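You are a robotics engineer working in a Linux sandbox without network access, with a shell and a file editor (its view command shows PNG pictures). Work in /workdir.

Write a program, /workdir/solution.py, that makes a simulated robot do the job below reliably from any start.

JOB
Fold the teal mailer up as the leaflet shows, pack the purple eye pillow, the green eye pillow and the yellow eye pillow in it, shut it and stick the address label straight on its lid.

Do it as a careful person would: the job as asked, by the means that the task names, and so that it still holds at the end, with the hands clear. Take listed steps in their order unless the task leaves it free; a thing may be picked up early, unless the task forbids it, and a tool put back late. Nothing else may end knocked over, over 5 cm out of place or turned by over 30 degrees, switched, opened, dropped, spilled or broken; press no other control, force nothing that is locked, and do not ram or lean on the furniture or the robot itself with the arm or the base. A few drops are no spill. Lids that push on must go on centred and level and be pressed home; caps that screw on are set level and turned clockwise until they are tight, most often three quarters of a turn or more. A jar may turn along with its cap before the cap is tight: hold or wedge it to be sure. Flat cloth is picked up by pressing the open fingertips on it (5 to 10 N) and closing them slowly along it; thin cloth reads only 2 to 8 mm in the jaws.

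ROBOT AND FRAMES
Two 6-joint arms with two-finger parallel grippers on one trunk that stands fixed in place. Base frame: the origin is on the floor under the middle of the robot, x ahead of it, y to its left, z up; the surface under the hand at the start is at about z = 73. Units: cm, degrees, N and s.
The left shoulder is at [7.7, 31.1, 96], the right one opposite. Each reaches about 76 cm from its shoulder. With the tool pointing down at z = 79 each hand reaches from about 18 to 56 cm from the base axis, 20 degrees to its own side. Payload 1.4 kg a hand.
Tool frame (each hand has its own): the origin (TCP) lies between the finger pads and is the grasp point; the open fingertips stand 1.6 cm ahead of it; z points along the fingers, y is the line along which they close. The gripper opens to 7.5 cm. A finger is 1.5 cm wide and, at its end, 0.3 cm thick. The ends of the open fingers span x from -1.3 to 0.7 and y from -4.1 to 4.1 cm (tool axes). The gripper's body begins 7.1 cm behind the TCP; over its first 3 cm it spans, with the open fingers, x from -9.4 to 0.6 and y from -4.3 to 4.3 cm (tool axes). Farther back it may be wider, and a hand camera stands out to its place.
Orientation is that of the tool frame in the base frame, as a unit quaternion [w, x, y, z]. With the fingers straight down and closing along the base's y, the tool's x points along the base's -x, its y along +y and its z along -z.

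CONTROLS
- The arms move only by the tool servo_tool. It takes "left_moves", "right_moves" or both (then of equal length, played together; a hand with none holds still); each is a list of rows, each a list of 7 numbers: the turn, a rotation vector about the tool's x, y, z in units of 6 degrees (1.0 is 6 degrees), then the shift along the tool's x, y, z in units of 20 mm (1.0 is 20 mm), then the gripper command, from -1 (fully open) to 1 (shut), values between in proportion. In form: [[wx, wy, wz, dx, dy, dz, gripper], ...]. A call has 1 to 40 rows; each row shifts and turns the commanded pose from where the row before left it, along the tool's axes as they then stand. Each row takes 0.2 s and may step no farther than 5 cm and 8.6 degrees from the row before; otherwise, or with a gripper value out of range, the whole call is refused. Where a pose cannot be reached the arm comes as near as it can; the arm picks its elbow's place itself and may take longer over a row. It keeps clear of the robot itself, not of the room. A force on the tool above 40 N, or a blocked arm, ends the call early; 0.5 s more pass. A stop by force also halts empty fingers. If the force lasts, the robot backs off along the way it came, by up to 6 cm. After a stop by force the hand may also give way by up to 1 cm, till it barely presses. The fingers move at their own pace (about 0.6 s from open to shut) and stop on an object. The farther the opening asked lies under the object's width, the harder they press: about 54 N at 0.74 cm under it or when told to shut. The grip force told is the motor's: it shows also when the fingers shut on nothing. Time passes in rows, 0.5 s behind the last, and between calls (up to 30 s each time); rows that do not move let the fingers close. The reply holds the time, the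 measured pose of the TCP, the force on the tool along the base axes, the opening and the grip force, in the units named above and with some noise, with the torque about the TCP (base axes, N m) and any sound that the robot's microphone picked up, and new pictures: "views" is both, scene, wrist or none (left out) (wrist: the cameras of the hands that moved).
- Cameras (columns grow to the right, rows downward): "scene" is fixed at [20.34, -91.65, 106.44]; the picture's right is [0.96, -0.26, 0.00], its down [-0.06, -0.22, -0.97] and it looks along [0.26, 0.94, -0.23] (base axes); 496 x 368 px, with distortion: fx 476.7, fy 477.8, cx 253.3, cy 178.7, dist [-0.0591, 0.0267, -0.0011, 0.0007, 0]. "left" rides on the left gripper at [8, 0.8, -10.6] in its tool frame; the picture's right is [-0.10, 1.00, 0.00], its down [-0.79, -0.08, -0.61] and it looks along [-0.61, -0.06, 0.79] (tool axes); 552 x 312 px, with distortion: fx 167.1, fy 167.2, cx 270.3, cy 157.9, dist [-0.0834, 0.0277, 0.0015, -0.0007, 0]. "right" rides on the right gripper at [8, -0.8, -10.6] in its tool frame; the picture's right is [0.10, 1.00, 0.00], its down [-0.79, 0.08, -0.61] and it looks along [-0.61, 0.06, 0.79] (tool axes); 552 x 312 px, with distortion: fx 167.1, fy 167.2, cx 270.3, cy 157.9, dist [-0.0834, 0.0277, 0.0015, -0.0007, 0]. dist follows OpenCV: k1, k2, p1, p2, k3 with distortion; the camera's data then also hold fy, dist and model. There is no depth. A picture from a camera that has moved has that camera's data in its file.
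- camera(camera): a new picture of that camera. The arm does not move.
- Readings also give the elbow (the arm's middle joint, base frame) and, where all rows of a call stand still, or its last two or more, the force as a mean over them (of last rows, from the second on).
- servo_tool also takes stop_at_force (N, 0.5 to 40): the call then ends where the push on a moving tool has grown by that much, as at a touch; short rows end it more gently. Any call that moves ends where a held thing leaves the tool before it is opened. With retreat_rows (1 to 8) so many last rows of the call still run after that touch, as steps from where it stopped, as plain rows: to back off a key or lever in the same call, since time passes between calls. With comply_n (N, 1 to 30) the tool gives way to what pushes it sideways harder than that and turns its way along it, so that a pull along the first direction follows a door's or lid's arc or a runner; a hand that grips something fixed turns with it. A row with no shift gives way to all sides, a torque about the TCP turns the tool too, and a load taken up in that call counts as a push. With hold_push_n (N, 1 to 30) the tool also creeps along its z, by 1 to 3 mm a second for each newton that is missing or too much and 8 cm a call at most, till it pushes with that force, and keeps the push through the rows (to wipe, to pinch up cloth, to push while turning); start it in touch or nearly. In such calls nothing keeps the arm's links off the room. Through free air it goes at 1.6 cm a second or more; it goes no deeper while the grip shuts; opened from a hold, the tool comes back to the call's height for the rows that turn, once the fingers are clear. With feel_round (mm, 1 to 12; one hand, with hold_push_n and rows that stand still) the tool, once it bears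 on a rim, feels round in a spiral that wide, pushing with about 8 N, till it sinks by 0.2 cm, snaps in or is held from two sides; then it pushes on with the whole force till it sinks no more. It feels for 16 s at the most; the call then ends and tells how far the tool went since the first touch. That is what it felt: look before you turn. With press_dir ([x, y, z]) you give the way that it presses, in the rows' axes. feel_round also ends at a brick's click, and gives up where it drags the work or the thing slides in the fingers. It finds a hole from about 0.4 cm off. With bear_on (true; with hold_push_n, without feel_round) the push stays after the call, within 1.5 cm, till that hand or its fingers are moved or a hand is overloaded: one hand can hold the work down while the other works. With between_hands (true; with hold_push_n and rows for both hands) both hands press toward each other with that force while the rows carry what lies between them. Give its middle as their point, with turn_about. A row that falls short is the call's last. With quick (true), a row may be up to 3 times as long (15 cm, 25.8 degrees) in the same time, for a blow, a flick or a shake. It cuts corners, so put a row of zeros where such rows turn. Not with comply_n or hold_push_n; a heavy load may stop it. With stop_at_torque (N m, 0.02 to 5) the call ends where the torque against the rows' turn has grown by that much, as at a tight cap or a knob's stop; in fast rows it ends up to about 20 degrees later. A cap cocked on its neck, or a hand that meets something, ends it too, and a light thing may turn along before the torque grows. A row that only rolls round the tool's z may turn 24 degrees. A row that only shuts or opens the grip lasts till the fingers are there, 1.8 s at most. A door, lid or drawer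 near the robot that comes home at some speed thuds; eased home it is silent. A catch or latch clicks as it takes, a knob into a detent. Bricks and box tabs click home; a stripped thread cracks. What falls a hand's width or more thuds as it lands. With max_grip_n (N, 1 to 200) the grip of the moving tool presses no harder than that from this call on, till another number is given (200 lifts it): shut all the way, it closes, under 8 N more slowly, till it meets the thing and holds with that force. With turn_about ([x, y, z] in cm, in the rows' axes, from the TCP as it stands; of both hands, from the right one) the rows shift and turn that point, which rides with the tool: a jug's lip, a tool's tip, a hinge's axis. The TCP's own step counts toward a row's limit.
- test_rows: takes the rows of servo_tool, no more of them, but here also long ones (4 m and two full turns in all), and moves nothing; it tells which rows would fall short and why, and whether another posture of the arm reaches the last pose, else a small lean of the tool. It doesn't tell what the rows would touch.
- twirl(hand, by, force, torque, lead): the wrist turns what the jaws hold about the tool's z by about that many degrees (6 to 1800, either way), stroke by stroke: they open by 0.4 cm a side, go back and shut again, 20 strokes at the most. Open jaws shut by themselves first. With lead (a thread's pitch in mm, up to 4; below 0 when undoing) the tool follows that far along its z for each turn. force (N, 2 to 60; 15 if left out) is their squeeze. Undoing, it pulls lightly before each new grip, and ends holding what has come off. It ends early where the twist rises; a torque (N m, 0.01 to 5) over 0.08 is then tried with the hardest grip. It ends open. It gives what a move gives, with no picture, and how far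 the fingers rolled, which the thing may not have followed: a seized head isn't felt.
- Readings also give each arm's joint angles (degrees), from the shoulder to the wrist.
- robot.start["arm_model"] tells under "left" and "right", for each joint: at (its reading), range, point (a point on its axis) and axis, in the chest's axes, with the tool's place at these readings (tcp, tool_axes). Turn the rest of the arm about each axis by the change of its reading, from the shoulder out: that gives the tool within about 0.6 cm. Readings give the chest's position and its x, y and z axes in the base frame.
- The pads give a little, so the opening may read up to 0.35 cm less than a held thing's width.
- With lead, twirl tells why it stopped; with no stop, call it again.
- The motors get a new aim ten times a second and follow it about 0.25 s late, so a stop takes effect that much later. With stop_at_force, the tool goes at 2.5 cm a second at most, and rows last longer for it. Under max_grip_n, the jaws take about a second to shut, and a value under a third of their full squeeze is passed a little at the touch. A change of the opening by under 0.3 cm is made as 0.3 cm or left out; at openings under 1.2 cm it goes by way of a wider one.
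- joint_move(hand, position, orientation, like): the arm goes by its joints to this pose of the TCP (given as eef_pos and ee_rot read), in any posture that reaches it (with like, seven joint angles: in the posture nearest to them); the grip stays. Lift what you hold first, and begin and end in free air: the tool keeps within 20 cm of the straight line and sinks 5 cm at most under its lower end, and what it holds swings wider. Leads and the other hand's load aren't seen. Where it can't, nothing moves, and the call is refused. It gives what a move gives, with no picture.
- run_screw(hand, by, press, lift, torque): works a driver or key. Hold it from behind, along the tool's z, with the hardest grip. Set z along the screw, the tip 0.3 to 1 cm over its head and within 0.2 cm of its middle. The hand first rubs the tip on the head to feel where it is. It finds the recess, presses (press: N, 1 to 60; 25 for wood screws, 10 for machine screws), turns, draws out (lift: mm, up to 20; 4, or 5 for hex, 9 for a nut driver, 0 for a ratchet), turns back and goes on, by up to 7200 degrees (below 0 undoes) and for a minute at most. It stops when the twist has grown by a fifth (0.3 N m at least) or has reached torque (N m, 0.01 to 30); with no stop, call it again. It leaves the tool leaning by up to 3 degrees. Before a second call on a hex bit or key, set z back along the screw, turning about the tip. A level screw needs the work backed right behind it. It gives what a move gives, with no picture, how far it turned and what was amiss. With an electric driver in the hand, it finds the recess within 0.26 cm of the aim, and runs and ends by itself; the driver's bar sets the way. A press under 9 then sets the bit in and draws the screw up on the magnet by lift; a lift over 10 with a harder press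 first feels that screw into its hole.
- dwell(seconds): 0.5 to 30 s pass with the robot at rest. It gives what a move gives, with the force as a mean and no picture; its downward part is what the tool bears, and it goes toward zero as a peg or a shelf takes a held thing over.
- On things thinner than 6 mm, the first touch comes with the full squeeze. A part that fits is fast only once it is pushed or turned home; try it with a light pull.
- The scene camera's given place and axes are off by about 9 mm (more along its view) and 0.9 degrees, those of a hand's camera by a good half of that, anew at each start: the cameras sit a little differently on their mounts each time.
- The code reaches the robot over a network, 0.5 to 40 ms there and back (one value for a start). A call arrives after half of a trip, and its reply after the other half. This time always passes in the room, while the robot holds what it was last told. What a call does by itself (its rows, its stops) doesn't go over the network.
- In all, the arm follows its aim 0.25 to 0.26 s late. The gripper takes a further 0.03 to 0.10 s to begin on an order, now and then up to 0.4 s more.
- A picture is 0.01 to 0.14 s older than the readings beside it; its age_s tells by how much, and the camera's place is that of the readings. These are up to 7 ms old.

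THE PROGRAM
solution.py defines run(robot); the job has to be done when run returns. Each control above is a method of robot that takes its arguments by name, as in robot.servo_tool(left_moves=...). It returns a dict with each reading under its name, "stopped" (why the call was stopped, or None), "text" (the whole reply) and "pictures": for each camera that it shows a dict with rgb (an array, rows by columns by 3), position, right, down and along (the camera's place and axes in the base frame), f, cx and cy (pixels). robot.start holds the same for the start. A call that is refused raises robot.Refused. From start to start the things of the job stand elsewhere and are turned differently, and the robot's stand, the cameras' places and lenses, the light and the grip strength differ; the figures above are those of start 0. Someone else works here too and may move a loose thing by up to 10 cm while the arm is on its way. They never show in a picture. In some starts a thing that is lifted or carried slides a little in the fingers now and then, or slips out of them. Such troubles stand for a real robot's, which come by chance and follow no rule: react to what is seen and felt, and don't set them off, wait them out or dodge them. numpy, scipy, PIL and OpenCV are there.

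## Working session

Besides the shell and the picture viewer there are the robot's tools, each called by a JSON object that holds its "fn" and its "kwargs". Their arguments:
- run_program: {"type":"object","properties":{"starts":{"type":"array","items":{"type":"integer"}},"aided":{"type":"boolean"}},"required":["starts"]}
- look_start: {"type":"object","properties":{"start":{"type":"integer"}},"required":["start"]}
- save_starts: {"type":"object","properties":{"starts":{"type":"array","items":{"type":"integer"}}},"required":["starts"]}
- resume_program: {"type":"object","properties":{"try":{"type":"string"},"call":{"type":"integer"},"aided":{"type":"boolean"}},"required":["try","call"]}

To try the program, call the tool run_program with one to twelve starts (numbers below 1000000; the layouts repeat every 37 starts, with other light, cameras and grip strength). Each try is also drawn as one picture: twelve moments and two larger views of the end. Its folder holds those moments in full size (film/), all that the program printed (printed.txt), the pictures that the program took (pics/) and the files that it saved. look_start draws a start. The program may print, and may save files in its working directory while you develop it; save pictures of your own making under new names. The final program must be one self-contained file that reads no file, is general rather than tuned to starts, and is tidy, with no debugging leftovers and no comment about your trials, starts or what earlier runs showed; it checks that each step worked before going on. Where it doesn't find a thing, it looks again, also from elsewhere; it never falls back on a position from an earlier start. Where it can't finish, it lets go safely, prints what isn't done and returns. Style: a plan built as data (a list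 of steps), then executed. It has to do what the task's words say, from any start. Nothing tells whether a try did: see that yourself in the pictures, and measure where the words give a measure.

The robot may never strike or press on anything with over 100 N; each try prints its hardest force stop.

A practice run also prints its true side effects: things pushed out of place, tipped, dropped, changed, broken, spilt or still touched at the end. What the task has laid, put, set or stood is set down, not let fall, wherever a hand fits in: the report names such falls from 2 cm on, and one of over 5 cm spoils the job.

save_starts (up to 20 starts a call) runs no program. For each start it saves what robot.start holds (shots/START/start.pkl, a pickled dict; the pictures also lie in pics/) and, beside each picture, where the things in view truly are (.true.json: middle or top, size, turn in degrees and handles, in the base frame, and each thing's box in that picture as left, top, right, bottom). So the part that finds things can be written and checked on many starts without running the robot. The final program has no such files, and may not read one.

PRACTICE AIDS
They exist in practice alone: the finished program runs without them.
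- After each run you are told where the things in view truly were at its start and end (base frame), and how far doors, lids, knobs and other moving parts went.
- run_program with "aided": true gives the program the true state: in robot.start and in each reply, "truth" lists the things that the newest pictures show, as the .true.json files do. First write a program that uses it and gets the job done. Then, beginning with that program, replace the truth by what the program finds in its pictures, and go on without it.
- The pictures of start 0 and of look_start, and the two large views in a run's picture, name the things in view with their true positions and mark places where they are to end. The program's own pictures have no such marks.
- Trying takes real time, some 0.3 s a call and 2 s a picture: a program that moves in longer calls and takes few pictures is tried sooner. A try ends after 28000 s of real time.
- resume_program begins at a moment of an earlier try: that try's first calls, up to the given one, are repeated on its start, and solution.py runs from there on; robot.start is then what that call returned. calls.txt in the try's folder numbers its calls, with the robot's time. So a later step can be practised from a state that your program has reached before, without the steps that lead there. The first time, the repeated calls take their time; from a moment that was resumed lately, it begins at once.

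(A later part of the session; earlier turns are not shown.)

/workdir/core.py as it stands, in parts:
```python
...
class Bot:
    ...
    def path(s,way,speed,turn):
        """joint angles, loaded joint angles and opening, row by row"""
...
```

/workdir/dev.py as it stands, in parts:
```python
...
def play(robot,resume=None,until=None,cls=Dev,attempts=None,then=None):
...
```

View /workdir/runs/137_start208/film.png

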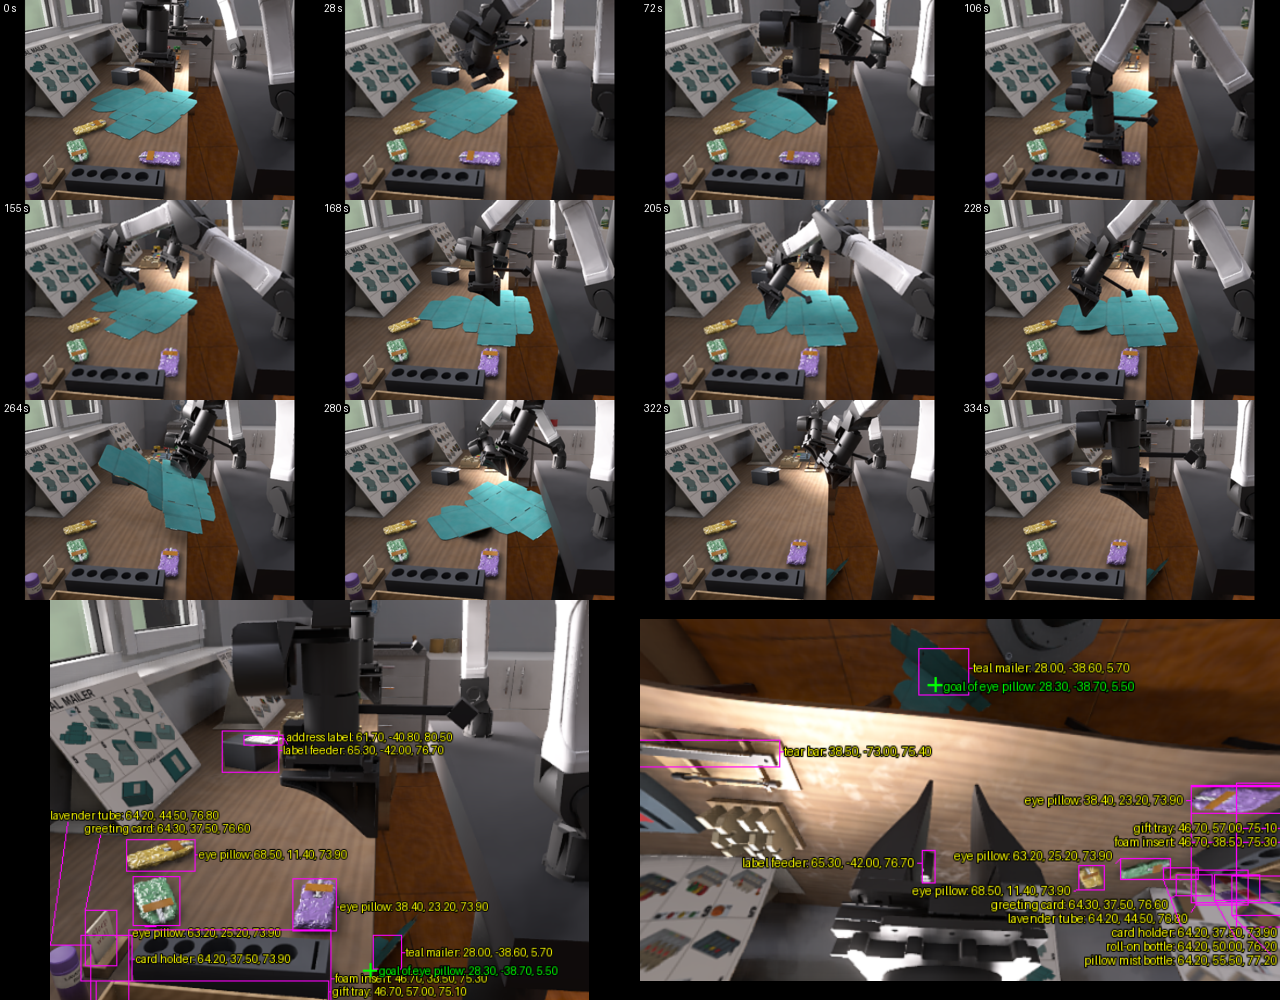

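```bash
cd /workdir; cat dev.py; cat R.py
```

```text
"""Development wrapper: logging, truth comparison, resuming."""
import sys,pickle,glob,time,traceback,os
sys.path.insert(0,'/workdir')
import prog
from prog import *
np.set_printoptions(precision=1,suppress=True,linewidth=200)
TRUE={'front':'front wall','back':'back wall','lid':'lid','tuck':'tuck flap'}
for w in HANDS: TRUE.update({f'{w} front ear':w+' front ear',f'{w} back ear':w+' back ear',f'{w} outer':w+' outer wall',f'{w} top':w+' wall top',f'{w} inner':w+' inner wall',f'{w} wing':w+' lid wing'})
def short(n): return n if ' ' not in n else n[0].upper()+''.join(w[0] for w in n.split()[1:])
def log(*a):
    with open('log.txt','a') as f: print(*[round(x,2) if isinstance(x,float) else x for x in a],file=f)
class Proxy:
    loud=30
    def __init__(s,robot,n=0): s.r=robot; s.start=robot.start; s.Refused=robot.Refused; s.n=n; s.truth={}; s.pillows=[]; s.pics=0; s.clock=robot.start['clock']; s.said=set(); s.was={}
    def __getattr__(s,name):
        def call(**k):
            s.n+=1; r=getattr(s.r,name)(**k); s.clock=r.get('clock',s.clock); s.pics+=len(r.get('pictures') or ()) if name=='camera' else 0
            if name=='camera':
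                T=r.get('truth') or []; T=T['things'] if isinstance(T,dict) else T
                s.truth.update({t['name'].replace('teal mailer ',''):t for t in T}); s.pillows=[t for t in T if t['name']=='eye pillow']
                for t in T:
                    if t['name'] in('address label','foam insert') and 'centre' in t:
                        if norm(vec(*t['centre'])-s.was.setdefault(t['name'],t['centre']))>.5: log('    MOVED',t['name'],s.was[t['name']],t['centre']); s.was[t['name']]=t['centre']
            if r.get('stopped'): log('    STOP',r['stopped'][:70],'of',len(k.get('left_moves') or k.get('right_moves') or ()))
            for h in HANDS:
                if name=='servo_tool' and h+'_moves' in k and norm(vec(*r[h+'_ft_force']))>s.loud: log(f'    force[{s.n}]',h,vec(*r[h+'_ft_force']).round())
            for l in r['text'].split('\n'):
                if any(w in l for w in('leant','click','thud','crack','out of reach','fell short','struck')) and l not in s.said: log('    !!',l[:130]); s.said.add(l)
            return r
        return call
class Dev(Job):
    gauge=None; extra=True
    @property
    def P(s): return s.driver.robot
    def true_place(s):
        m=s.P.truth.get('teal mailer')
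        if m and s.gauge:
            e,t=s.gauge; return np.r_[e[:2]+(rot(EZ,e[2]-t[2])@vec(*(vec(*m['centre'][:2])-t[:2]),0))[:2],wrap(m['yaw']+90+e[2]-t[2])]
    def to_mine(s,p):
        e,t=s.gauge; return vec(*e[:2],0)+rot(EZ,e[2]-t[2])@(vec(*p)-vec(*t[:2],0))
    def survey(s):
        super().survey(); m=s.P.truth.get('teal mailer')
        if m: s.gauge=s.card.place(),vec(*m['centre'][:2],m['yaw']+90)
        log('   card',s.card.place(),'true',s.gauge and s.gauge[1],{n:(*b.centre[:2].round().astype(int).tolist(),round(b.yaw)) for n,b in s.blocks.items()},'foot',s.blocks['leaflet'].centre[0]-10)
    def choose_sites(s): super().choose_sites(); log('   sites',{k:v.tolist() for k,v in s.sites.items()})
    def views(s,*cams): s.P.truth={}; s.seen=super().views(*cams); return s.seen
    def look(s,*hands,aim=None,**k):
        before,unsure,rivals=s.card,dict(s.unsure),s.rivals; t0=time.process_time(); ok=super().look(*hands,aim=aim,**k); T=s.P.truth; tp=s.true_place(); f=prog.LAST[0]
        ang={n:T[k]['now'] for n,k in TRUE.items() if k in T}
        txt=' '.join(f'{short(n)}={ang[n]:.0f}'+(f'({s.card.angle[n]:.0f})' if abs(ang[n]-s.card.angle[n])>3.5 else '') if n in ang else f'{short(n)}=?{s.card.angle[n]:.0f}' for n in NAMES[1:] if (abs(ang[n])>3 or abs(s.card.angle[n])>3 if n in ang else not T and abs(s.card.angle[n])>3) and not(n in ang and 'top' in n or n in ang and abs(ang[n]-90)<6 and abs(s.card.angle[n]-90)<6 and n in TRAY and s.card.angle[n.split()[0]+' outer' if ' ' in n else 'left outer']>80))
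        tilt=T.get('teal mailer',{}).get('tilt',0)
        log(f'   look#{s.P.pics-len(s.seen)}',''.join(h[0] for h in hands),'' if ok else 'UNSEEN',f'{f.matched}/{f.missed}',s.card.place(),'err' if tp is not None else '',(s.card.place()-tp) if tp is not None else '',f'tilt {tilt}' if tilt>1 else '',txt,('off '+str(s.arm[aim].offset)) if aim and norm(s.arm[aim].offset)>.25 else '')
        pickle.dump(dict(card=before,rivals=rivals,unsure=unsure,after=s.card,views=[pack(v) for v in s.seen],fitted=[(v.p,v.R) for v in f.views],true=(tp,ang)),open(f'look{s.P.pics-len(s.seen):03d}.pkl','wb'))
        return ok
    def note(s,tag,*hands,cams=(SCENE,)):
        """extra pictures and the true state, without the program learning from them"""
        s.P.truth={}; n=s.P.pics
        for c in cams: s.eyes.shoot(c)
        T=s.P.truth; log(f'   note#{n}',tag,s.true_place(),T.get('teal mailer',{}).get('tilt'),' '.join(f'{short(n)}={T[k]["now"]:.0f}' for n,k in TRUE.items() if k in T and abs(T[k]['now'])>3 and not(n in TRAY and abs(T[k]['now']-90)<(3 if 'ear' in n or 'left' in n else 0.0))))
        for h in hands: w=s.way[h]; log('      ',h,'err',s.driver.point(h,w.at)-w.p,'rot',np.degrees(to_rotvec(s.driver.pose(h)[1]@w.R.T)),'o',s.driver.opening(h),'F',vec(*s.driver.last[h+'_ft_force']).round(),*(('q',s.driver.q(h).round()) if Arm.margin(s.driver.q(h))<10 else ()))
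    def trace(s,step,*args,cams=(SCENE,RIGHT),skip=0):
        move=s.driver.move; n=[0]
        def traced(ways,*a,**k):
            move(ways,*a,**k); n[0]+=1
            if n[0]>skip: s.note(f'{step} {n[0]}',*ways,cams=cams)
        s.driver.move=traced
        try: getattr(s,step)(*args)
        except Trouble as e: log('  TROUBLE',e)
        finally: del s.driver.move
    def gap(s,h,e):
        o=super().gap(h,e); s.gaps.append(o); return o
    def hold_down(s,*a):
        super().hold_down(*a); w=s.way[RIGHT]; log('   pin err',s.driver.point(RIGHT,w.at)-w.p)
    def pinch_up(s,h,way,*a):
        ok=super().pinch_up(h,way,*a); log('   pinch',ok,s.gaps); s.gaps=[]; return ok
    def route(s,h,goal,opening):
        v=super().route(h,goal,opening)
        if prog.LAST[1]>.3: log('   route short',prog.LAST[1])
        return v
    def see_pillow(s,c):
        ok=super().see_pillow(c); b=s.blocks[c]; t=min(s.P.pillows,key=lambda t:norm(s.to_mine(t['centre'])-b.centre),default=None) if s.gauge else None
        log(f'   pillow#{s.P.pics-1}',c,ok,b.centre,round(b.yaw),*(('err',b.centre-s.to_mine(t['centre']),round(wrap(b.yaw-t['yaw']-90,180)),'tilt',t['tilt']) if t else ())); return ok
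    def see_label(s):
        ok=super().see_label(); b=s.blocks['label']; t=s.P.truth.get('address label')
        log(f'   label#{s.P.pics-1}',ok,b.centre,round(b.yaw),*(('err',b.centre-s.to_mine(t['centre']),round(wrap(b.yaw-t['yaw']-90,180))) if t and s.gauge else ())); return ok
    def carry_pillow(s,c,way,goal): ok=super().carry_pillow(c,way,goal); log('   carried',c,way.p,'->',goal.p,ok,s.gaps); s.gaps=[]; return ok
    def shut_side(s,h):
        s.note('rolled',h,cams=(SCENE,h)); s.gaps=[]
        try: super().shut_side(h)
        finally: log('   shut',s.gaps); s.gaps=[]
    def latch_side(s,h):
        super().latch_side(h); log('   latch',s.gaps); s.gaps=[]; s.note('latched',h,cams=(SCENE,h))
    def seat_side(s,h): super().seat_side(h); s.note('seated',h,cams=(SCENE,h))
    def see_hold(s):
        h=s.held[RIGHT]; ok=super().see_hold(); log(f'   hold#{s.P.pics-1}',bool(ok),vec(*h),'->',vec(*s.held[RIGHT]),'label',{k:v for k,v in s.P.truth.get('address label',{}).items() if k in('yaw','tilt')}); return ok
    def check_label(s):
        try: super().check_label()
        finally:
            t,f=s.P.truth.get('address label'),prog.LAST[2]; o=on_lid(s.card,0)
            log(f'   LABEL#{s.P.pics-1}',f and((f.centre-o)@s.card.axes(),f.yaw),'true',t and s.gauge and((s.to_mine(t['centre'])-o)@s.card.axes(),round(wrap(t['yaw']+90+s.gauge[0][2]-s.gauge[1][2]-s.card.yaw,180),1),t['tilt'],t['foot_top_z']))
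    def drag(s,c): log('   drag',c); super().drag(c)
def pack(v):
    v=copy.copy(v); v.rgb=np.float16(v.rgb); v.coarse=None; return v
def unpack(v):
    v=copy.copy(v); v.rgb=np.float32(v.rgb); return v
def find_label(*a,f=prog.find_label,**k): prog.LAST[2]=f(*a,**k); return prog.LAST[2]
prog.find_label=find_label
prog.LAST=[None,0,None]; _track=prog.track
def track(*a): prog.LAST[0]=_track(*a); return prog.LAST[0]
prog.track=track
def dump(job,where):
    P=job.driver.robot; keep=job.driver.last; job.driver.robot=None; job.seen=None; job.driver.last={k:v for k,v in keep.items() if k not in('pictures','truth')}
    pickle.dump((job.__dict__,where),open(f'state{P.n:04d}.pkl','wb')); job.driver.robot=P; job.driver.last=keep
def play(robot,resume=None,until=None,cls=Dev,attempts=None,then=None):
    where=(0,0); t0=time.time()
    if resume:
        d,n=resume; job=cls.__new__(cls); job.__dict__,where=pickle.load(open(glob.glob(f'/workdir/runs/{d}/state{n:04d}.pkl')[0],'rb')); job.driver.robot=Proxy(robot,n)
    else: job=cls(Proxy(robot))
    job.gaps=[]; P=job.driver.robot; job.driver.__dict__.setdefault('adrift',set()); job.__dict__.setdefault('rivals',[]); job.__dict__.setdefault('labelled',False); job.__dict__.setdefault('clicks_before',{})
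    if resume: job.driver.last=robot.start if 'left_eef_pos' in robot.start else job.driver.last
    if then: return then(job)
    for i,(name,steps,after,done) in enumerate(PLAN):
        if i<where[0]: continue
        if until is not None and i>until: break
        for attempt in range(attempts or ATTEMPTS):
            j=0
            try:
                if attempt: log('  RECOVER'); job.recover()
                if attempt and done and getattr(job,done[0])(*done[1:]): log('  done already'); break
                for j,(step,*args) in enumerate(steps+after):
                    if not attempt and (i,j)<where: continue
                    dump(job,(i,j)); log(f'[{P.n}] t={P.clock:.0f} {i}.{j}',step,*[a for a in args if isinstance(a,str)]); job.gaps=[]; P.said=set()
                    getattr(job,step)(*args)
                    if job.gaps: log('   gaps',job.gaps)
                break
            except (Trouble,robot.Refused) as e:
                log('  TROUBLE',e,job.gaps); job.extra and job.note('trouble',cams=(SCENE,*HANDS))
                if j>=len(steps): job.recover(); break
            except Exception: log(traceback.format_exc()); print('crash',name); return
        else: print('gave up:',name); log('GAVE UP',round(time.time()-t0),'s real'); return
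    dump(job,(i,0)); job.extra and job.note('end',cams=(SCENE,)); log(f'[{P.n}] END t={P.clock:.0f}',round(time.time()-t0),'s real')
def auto(robot,*runs):
    """the saved state that belongs to this resumed moment"""
    S=os.getcwd().split('_start')[-1]; best=(9e9,None)
    for r in runs:
        for f in glob.glob(f'/workdir/runs/{r}_start{S}/log.txt'):
            for n,t in re.findall(r'^\[(\d+)\] t=(\d+)',open(f).read(),re.M): best=min(best,(abs(float(t)-robot.start['clock']),(f'{r}_start{S}',int(n))))
    log('resume',best); return best[1]
import sys; sys.path.insert(0,'/workdir')
from dev import *
def run(robot): play(robot,resume=auto(robot,RUN),until=UNTIL,attempts=ATT)
```

View /workdir/runs/137_start210/film.png

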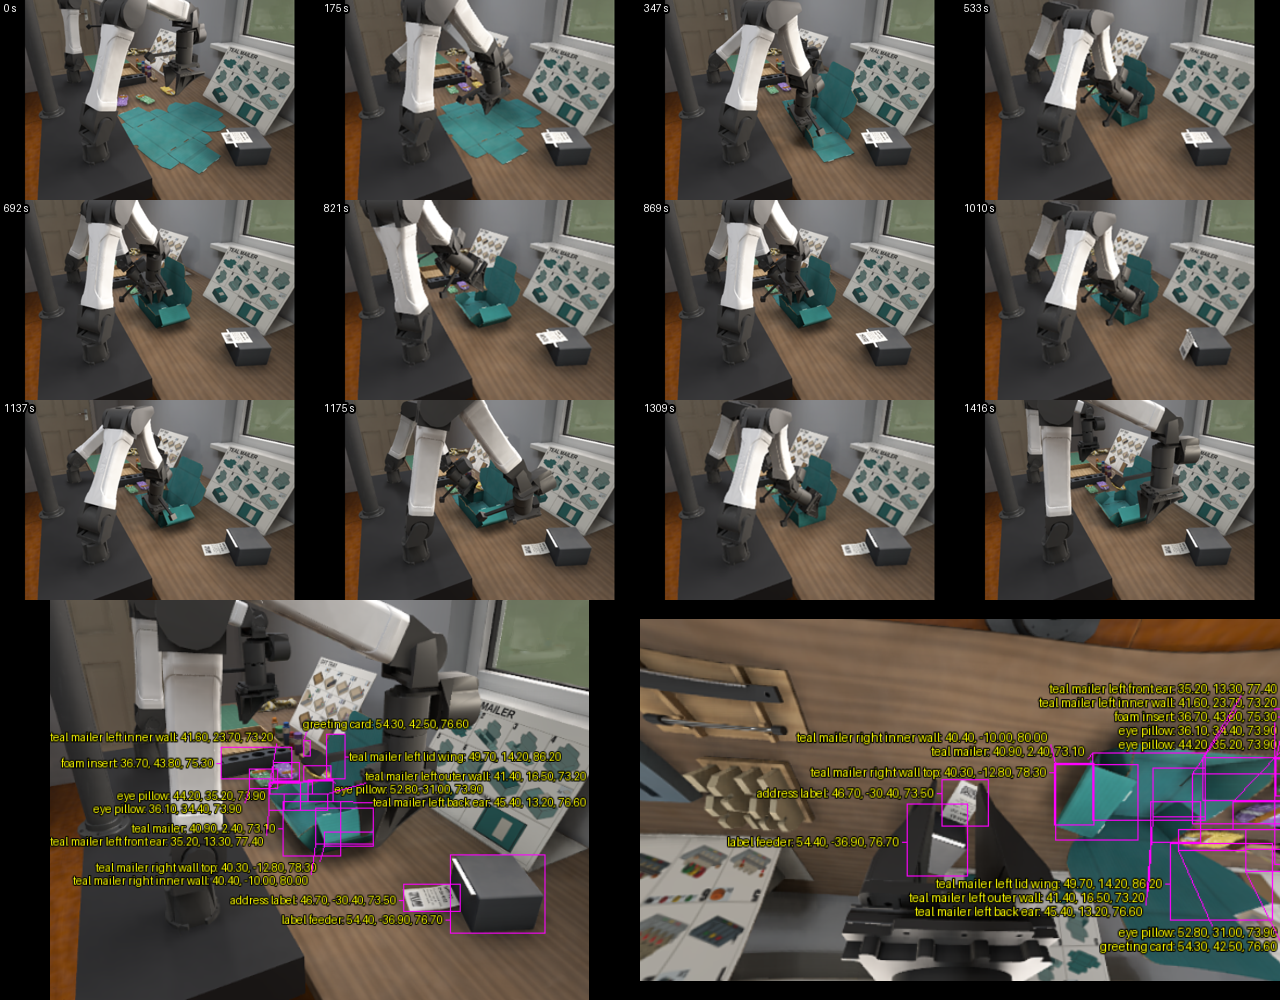

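```bash
cd /workdir; diff old/src_c20/8b_fold.py src/8b_fold.py | head -60; cat src/7a_poses.py
```

```text
12,13c12
<         if not self.look(h):
<             self.inspect(h)
---
>         self.see_card(h)
100c99
<             places = {h: self.choose(h, lambda *place: stops(h, *place), (0, -4, 4, 9), (14, 9), (-15, -30, 0, 12))[0]
---
>             places = {h: self.choose(h, lambda *place: stops(h, *place), (0, -4, 4, 9), (14, 8), (-15, -30, 0, 12))[0]
124c123
<         self.hold_down(-3.5, -9.2, (-12, -50), 20)
---
>         self.hold_down(-5.1, -9, (-12, -50), 20)
216c215,216
<             self.check(h, {name: 84})
---
>             self.expect({name: 84})
>             self.see_card(h)
# ---------------------------------------------------------------- how the hands stand to the card

def flat_pinch(card, u, v, length, R, opening):
    """One finger on a crease at (u, v), the other beyond the edge of the panel; the tool point is the former."""
    out = card.towards(0, np.sign(v))
    R = rot(np.cross(out, EZ), -2.3) @ R
    at = tip(-np.sign(R[:, 1] @ out) * (opening / 2 + .15), -.3 - .7 * np.clip(8 * R[2, 0], -1, 1))
    return Way(card.at(u, v, .25) - out * max(opening - length - .45, .15), R, opening, at)


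def rolled(card, way, a):
    """A flat pinch, rolled about its crease so that the panel rises."""
    return way.turned(way.p, rot(card.towards(np.sign((way.p - card.centre) @ card.axes()[:, 1]), 0), a))


def pin(card, u, v, *tilts):
    return Way(card.at(u, v, .3), card.ori(*tilts), 0, tip())


def under_lid(card, a, rest=0, o=None, du=None):
    """The left hand's lower finger bears the lid while the back wall stands at a degrees."""
    along, behind = card.towards(cosd(a), 0, sind(a)), lambda a: card.towards(sind(a), 0, -cosd(a))
    r, o = ramp(a, 8, 12, 25, 9, 100, 9, 135, 9.8), (.7 if a < 60 else 2.5) if o is None else o
    du = ramp(a, 10, -.2, 40, -.25, 70, -.3, 90, -.3, 115, -.12, 145, -.1) if du is None else du
    wrist = card.towards(du, 1, ramp(a, 10, .4, 25, .3, 60, .25, 90, .3, 115, .35, 145, .42))
    p = card.at(6.65, ramp(a, 8, 10.5, 25, 8.6, 70, 8.6, 100, 8.9), .15) + r * along + .3 * behind(a)
    R = frame(-wrist, y=behind(a - ramp(a, 90, 0, 115, 15)))
    return Way(p, R, o, tip(o / 2 + .15), -behind(a) * crease(a, 21, rest) / r)


def under_wing(card, v):
    return under_lid(card, 3, o=3).slack(p=card.at(19, v, .4))


def round_lid(card, a):
    """Open fingers on either side of the lid, and the way there."""
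    way = under_lid(card, a, du=0).slack(o=6, at=tip(1.1))
    return [way.but(card.towards(0, 8, 2.4)), way]


def behind_wall(card, a, rest=0, push=0, out=0):
    """Shut fingers behind the lid and, farther over, behind the back wall itself."""
    r, behind = ramp(a, 80, 10, 90, 9.5, 102, 8, 115, 5.3), card.towards(sind(a), 0, -cosd(a))
    p = card.at(6.65 + r * cosd(a), ramp(a, 80, 9, 102, 8) + out, .15 + r * sind(a)) + .45 * behind
    tilt, lean = ramp(a, 80, 62, 115, 40, 140, 20), ramp(a, 60, 12, 75, 5, 115, -15, 140, -10)
    R = card.ori(tilt, lean, ramp(a, 80, 75, 140, 62))
    return Way(p, R, 0, tip(), -behind * (push + crease(a, 21, rest) / r))


def ear_handle(card, a, o=0, out=0):
    """The left front ear between the fingers, with the front wall at a degrees."""
    R, swing = card.axes() @ rot(EY, a), ramp(a, 0, 0, 20, 12, 45, 25, 70, 33)
    up, along = -R[:, 0], R @ vec(0, cosd(30), sind(30))
    fingers = frame(-along * cosd(swing) - up * sind(swing), y=R @ vec(0, sind(30), -cosd(30)))
    force = R[:, 2] * crease(a, 21) / 3.4 * (o == 0)
    return Way(card.at(-6.65, 10.5 + out, .15) + 3.6 * up + 2.2 * along, fingers, o, tip(), force)


def wall_clamp(card, o, push=9, u=-6.1):
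    """The right hand's rear finger stands on the base, behind the front wall."""
    return Way(card.at(u, -7.5, .3), card.ori(-20, 2 * (o < 1), 90), o, tip(-o / 2), -push * EZ)


def behind_ear(card, h, wall, a):
    """Shut fingers that push an ear which stands at a degrees."""
    k, name = SIDE[h], f'{h} {wall} ear'
    R, t = card.frames({name: a})[name]
    if wall == 'back':
        u = ramp(a, 30, 9.5, 80, 9.95)
        tilts = (ramp(a, 10, -12, 60, -25, 100, -35, 150, -42), k * ramp(a, 0, 47, 100, 32, 165, 22),
                 k * ramp(a, 20, 0, 60, 15))
    else:
        u, tilts = -9.95, (ramp(a, 100, 0, 150, 10), k * ramp(a, 100, 20, 150, 30), k * 30)
    p = t + R @ vec(u, k * 14.8, ramp(a, -26, -1.9, 0, -1.3, 60, -.7))
    return Way(p, card.ori(*tilts), 0, tip(), R[:, 2] * crease(a, 6) / 4.3)


def beside_ear(card, h, wall, a):
    """From where the fingers get behind an ear."""
    return behind_ear(card, h, wall, a).slack(card.towards(0, 3 * SIDE[h], 2.5) if wall == 'back' else 5 * EZ)


def ear_tips(card, a, o=0, push=0):
    """The tips of both left ears between the fingers, with the back wall at a degrees."""
    p = card.on('left back ear', 7.85, 16.15, 0, {'back': a, 'left back ear': 90})
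    return Way(p, card.ori(ramp(a, 70, -52, 91, -40)), o, tip(), -push * EZ)


def before_wing(card, h, u):
    return Way(card.at(u, SIDE[h] * 13.4, 13.5), card.ori(-40, SIDE[h] * 25), 0, tip(x=-1))


def under_side(card, h, v):
    return Way(card.at(0, SIDE[h] * v, .8), card.ori(-33, SIDE[h] * 48), 0, tip())


def rolling(card, h, outer, bend, r, lean, o=None):
    """One finger on the inner wall, r from its crease. With no opening given, the other bears the outer wall."""
    def way(a):
        return vec(cosd(a), sind(a))

    k, top, inner = SIDE[h], ramp(bend, 0, 0, 40, 9, 100, 16, 150, 25, 180, 70), outer + bend
    lever, normal = 6.53 * way(outer) + .68 * way(outer + top) + r * way(inner), way(inner + 90)
    p, force = vec(10.8, .15) + lever - .33 * normal, normal * crease(outer, 13) / max(lever @ way(inner), 8)
    if outer > 80:
        force = ramp(inner, 140, -1.5, 180, -2, 255, -1), min(normal[1] * (crease(bend - top, 13) / r + .7), -.5)
    if o is None:
        o = max((.15 - (lever - .33 * normal) @ way(outer - 90)) / (way(-lean) @ way(outer - 90)) - .15, .9)
    R = card.ori(ramp(inner, 205, -33, 255, -42), k * lean)
    return Way(card.at(1.5, k * p[0], p[1]), R, o, tip(-k * (o / 2 + .15)), card.towards(0, k * force[0], force[1]))


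def rolls(card, h, flat):
    """The waypoints that roll a side wall up and over, as far as 55 degrees past level."""
    rising = ((10, 12, 4.8), (14, 20, 4.4), (25, 35, 3.8), (40, 48, 3.5)) if flat else (
        (6, 46, 2.4), (18, 50, 2.4), (32, 54, 2.6), (45, 57, 3))
    return [rolling(card, h, *stage) for stage in (
        *((*stage, 50, 0) for stage in rising), (56, 60, 3.4, 50, 3), (67, 66, 3.8, 50, 6.5), (80, 72, 4.2, 50),
        (91, 90, 4.6, 36), (91, 115, 4.7, 20), (91, 145, 4.6, 8))]


def side_grip(card, h, u, z, tilt, o):
    return Way(card.at(u, SIDE[h] * 10.46, z), card.ori(tilt), o, tip())


def palm_on_side(card, h, o):
    return Way(card.at(-4.3, SIDE[h] * 10.46, 7.2), card.ori(-50.5), o, vec(.5, 0, -7.1))


def face_grip(card, h, name, u, v, swing, o, angles, forward=0, up=1):
    """Fingers from the side on both faces of the lid or one of its flaps."""
    R, t = card.frames(angles)[name]
    fingers = R @ frame((-sind(swing), -SIDE[h] * cosd(swing), 0), x=-EX * up)
    return Way(t + R @ vec(u, SIDE[h] * v, forward), fingers, o, tip())


def tuck_grip(card, a, o=0, v=6.8):
    way = face_grip(card, LEFT, 'tuck', 29.3, v, 15, o, {'tuck': a}, up=-1)
    return way.but(T=card.towards(0, -1) * crease(a, 19) / 100 * (o == 0))


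def wing_grip(card, h, a, o=0, v=11.8):
    way = face_grip(card, h, f'{h} wing', 20.3, v, 32, o, {f'{h} wing': a})
    return way.but(T=-SIDE[h] * EZ * crease(a, 12) / 100 * (o == 0))


def beside_lid(card, h, a, gap, v):
    """One finger behind the lid, which stands at a degrees, and the other so far in front of it."""
    u, swing = (20.6, 15) if h == LEFT else (21.6, 17)
    return face_grip(card, h, 'lid', u, v, swing, gap + .8, {'lid': a}, gap / 2 - .4)


def behind_wing(card, h, a, rest):
    r = ramp(a, 40, 2.7, 90, 3.7, 120, 4)
    way = beside_lid(card, h, card.angle['lid'], r * sind(a) + .15, 9.7 + r * cosd(a) + .15 * sind(a))
    return way.but(F=card.towards(0, -SIDE[h]) * crease(a + 4, 12, rest) / r * sind(a))


def lid_grip(card, h, a, share=1.):
    """The lid and its folded wing between the fingers, with its hinge pressed down."""
    way, force = beside_lid(card, h, a, 1.1, 6.6), -5 * EZ
    torque = np.cross(card.at(6.65, SIDE[h] * 7, 6.65) - way.p, force) + card.towards(0, -1) * crease(a, 19)
    return way.but(o=0, F=force * share, T=torque * share / 100)


def backstop(card):
    return Way(card.at(7.3, 2, 5.6), card.ori(47, 0, 75), 0, tip())


def straddle(card, lid, tuck, r, tilt, o=None):
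    """One finger on the tuck flap, r from its crease, and the other on the lid."""
    def way(a):
        return card.towards(-sind(a), 0, cosd(a))

    corner, across = card.at(6.65, 0, 6.66) + 12.94 * way(lid), card.towards(cosd(tilt), 0, -sind(tilt))
    p, normal = corner + r * way(lid + tuck) - .15 * way(lid + tuck + 90), -way(lid + 90)
    if o is None:
        o = np.clip(((corner - p) @ normal + .15) / (across @ normal), 0, 7.5)
    R = frame(card.towards(-sind(tilt), 0, -cosd(tilt)), x=card.towards(0, -1))
    bend = crease(tuck, 19, 49) / r
    pull = (crease(lid, 21, 30) - bend * (r + 12.94 * cosd(tuck))) / (12.94 * sind(tuck))
    force = bend * way(lid + tuck + 90) + pull * way(lid + tuck)
    return Way(p, R @ rot(EY, -10), o, tip(-np.sign(R[:, 1] @ across) * o / 2), force)


def level_pinch(p, heading, dip, o):
    """Fingers one above the other."""
    return Way(p, frame(vec(cosd(heading) * cosd(dip), sind(heading) * cosd(dip), -sind(dip)), y=-EZ), o, tip())


def label_hold(swing):
    """How the fingers hold the label: their swing from its long side, and their place along and across it."""
    return swing, -3.2, -swing / 40


def label_grip(label, hold, o=0):
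    """The end of the label that hangs over its feeder, between the fingers."""
    swing, along, across = hold
    return level_pinch(label.centre + label.R @ vec(along, across, 0), label.yaw + swing, 30, o)


def on_lid(card, u, z=0):
    """A point of the line along which the label is to lie."""
    return card.on('lid', 19.7 - u, -2, -.15 - z)


def laying(card, hold, a, z=0):
    """The held end of the label, which leans by a degrees and whose far end is z above the lid."""
    swing, along, across = hold
    p = on_lid(card, 4.5 - (4.5 - along) * cosd(a), (4.5 - along) * sind(a) + z) + card.towards(0, across)
    return level_pinch(p, card.yaw + swing, np.clip(a - 3, 22, 30), 0)


def showing(card):
    """The held label, with its face to the left hand."""
    return level_pinch(card.at(-3, -3, 15), 60, 28, 0)


def watching(point, axes, slant, roll):
    """The left hand's camera looks at a point from 19 cm, about along the z of these axes."""
    return Way(point, axes @ rot(EY, slant) @ rot(EZ, roll) @ rot(EY, -16) @ DOWN, 7.5, vec(2.8, .8, 7.7))


def on_label(card, u, *tilts):
    return Way(on_lid(card, u), card.ori(*tilts), 0, tip())


def pillow_grip(pillow, turn, tilt, along, lean, twist=0):
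    p = pillow.centre + rot(EZ, pillow.yaw + turn) @ vec(along, 0, -.55 + 3 * abs(sind(lean)) + .5 * abs(sind(tilt)))
    return Way(p, rot(EZ, pillow.yaw + turn + twist) @ rot(EX, -lean) @ rot(EY, tilt) @ DOWN, 7.5, tip())


def pillow_balls(pillow, way):
    """Balls that fill a pillow, in the frame of the tool that has gripped it."""
    points = pillow.centre + vec(*itertools.product((-5, -2.5, 2.5, 5), (-1.8, 1.8), (0,))) @ pillow.R.T
    return np.c_[(points - way.point()) @ way.R, np.full((len(points), 2), (.9, FINGER))]


def stacked(card, level):
    return Block(card.at(1, 0, .3 + PILLOW[2] * (level + .5)), card.yaw + 90, PILLOW, 0)


# The waypoints that decide where the card should lie for each part of the work.

def flat_work(card):
    pinch = flat_pinch(card, 19.6, 9.7, 5.34, card.ori(-35), 6.6)
    return {LEFT: [pinch, rolled(card, pinch, 38), under_wing(card, 16.7),
                   *(under_lid(card, a) for a in (8, 25, 55, 90, 120, 146)), round_lid(card, 70)[0],
                   behind_wall(card, 59, out=8), *(behind_wall(card, a) for a in (70, 110, 156))],
            RIGHT: [pin(card, -5.1, -9, -12, -50), pin(card, -5.2, -14.8, 5, -35)]}


def front_work(card):
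    card = card.copy(angles={'front': 86, 'back': 75})
    return {LEFT: [flat_pinch(card, -9.5, 10.5, 6.02, card.ori(), 7.3), ear_handle(card, 0, 2.2, 5),
                   ear_handle(card, 70), round_lid(card, 80)[0], ear_tips(card, 69), ear_tips(card, 87),
                   *(behind_ear(card, LEFT, wall, a) for wall in ('front', 'back') for a in (-26, 60, 160))],
            RIGHT: [pin(card, .5, -6, -22, -25), wall_clamp(card, 7.5), wall_clamp(card, 0)]}


def side_work(card, h):
    card = card.copy(angles={'front': 86, 'back': 90})
    return {h: [under_side(card, h, 25.7), *rolls(card, h, True), palm_on_side(card, h, 0),
                before_wing(card, h, 11.2), beside_ear(card, h, 'back', -26),
                *(behind_ear(card, h, wall, a) for wall in ('front', 'back') for a in (-26, 60, 160))],
            OTHER[h]: [ear_tips(card, 87) if h == RIGHT else side_grip(card, RIGHT, 1.5, 1, -38, 0)]}


def lid_work(card):
    card = card.copy(angles={'back': 90})
    ways = {h: [wing_grip(card, h, 3, 3.5, 17.5), wing_grip(card, h, 78), beside_lid(card, h, 0, 1.7, 16.5),
                lid_grip(card, h, 0)] for h in HANDS}
    ways[LEFT] += [tuck_grip(card, 0, 3, 12), tuck_grip(card, 50), tuck_grip(card, 104), lid_grip(card, LEFT, 58)]
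    ways[RIGHT] += [side_grip(card, RIGHT, -1, 3, -42, 0)]
    return ways


def pack_work(card):
    return {LEFT: [pillow_grip(stacked(card, 0), 180, tilt, 0, -12).but(z * EZ) for tilt in (0, -20) for z in (0, 9)],
            RIGHT: [side_grip(card, RIGHT, -1, 3, -42, 0)]}


def shut_work(card):
    card, hold = card.copy(angles={'back': 90, 'lid': 90}), label_hold(0)
    return {LEFT: [backstop(card).but(card.towards(1.5, 0, 1)), beside_lid(card, LEFT, 29, 3.4, 15),
                   lid_grip(card, LEFT, 29)],
            RIGHT: [straddle(card, 30, 49, 3.9, -20), straddle(card, 56, 114, 3.6, -30), laying(card, hold, 33, 3),
                    laying(card, hold, 6).but(card.towards(-5, 0))]}
```

```bash
cd /workdir; cat > P6.py <<'EOF'
import sys; sys.path.insert(0,'/workdir')
from dev import *
def run(robot):
    S=int(os.getcwd().split('_start')[-1]) if '_start' in os.getcwd() else 0
    play(robot,until=3 if S in (201,205,208) else 6,attempts=1)
EOF
cp P6.py solution.py
```

```text
(no output)
```

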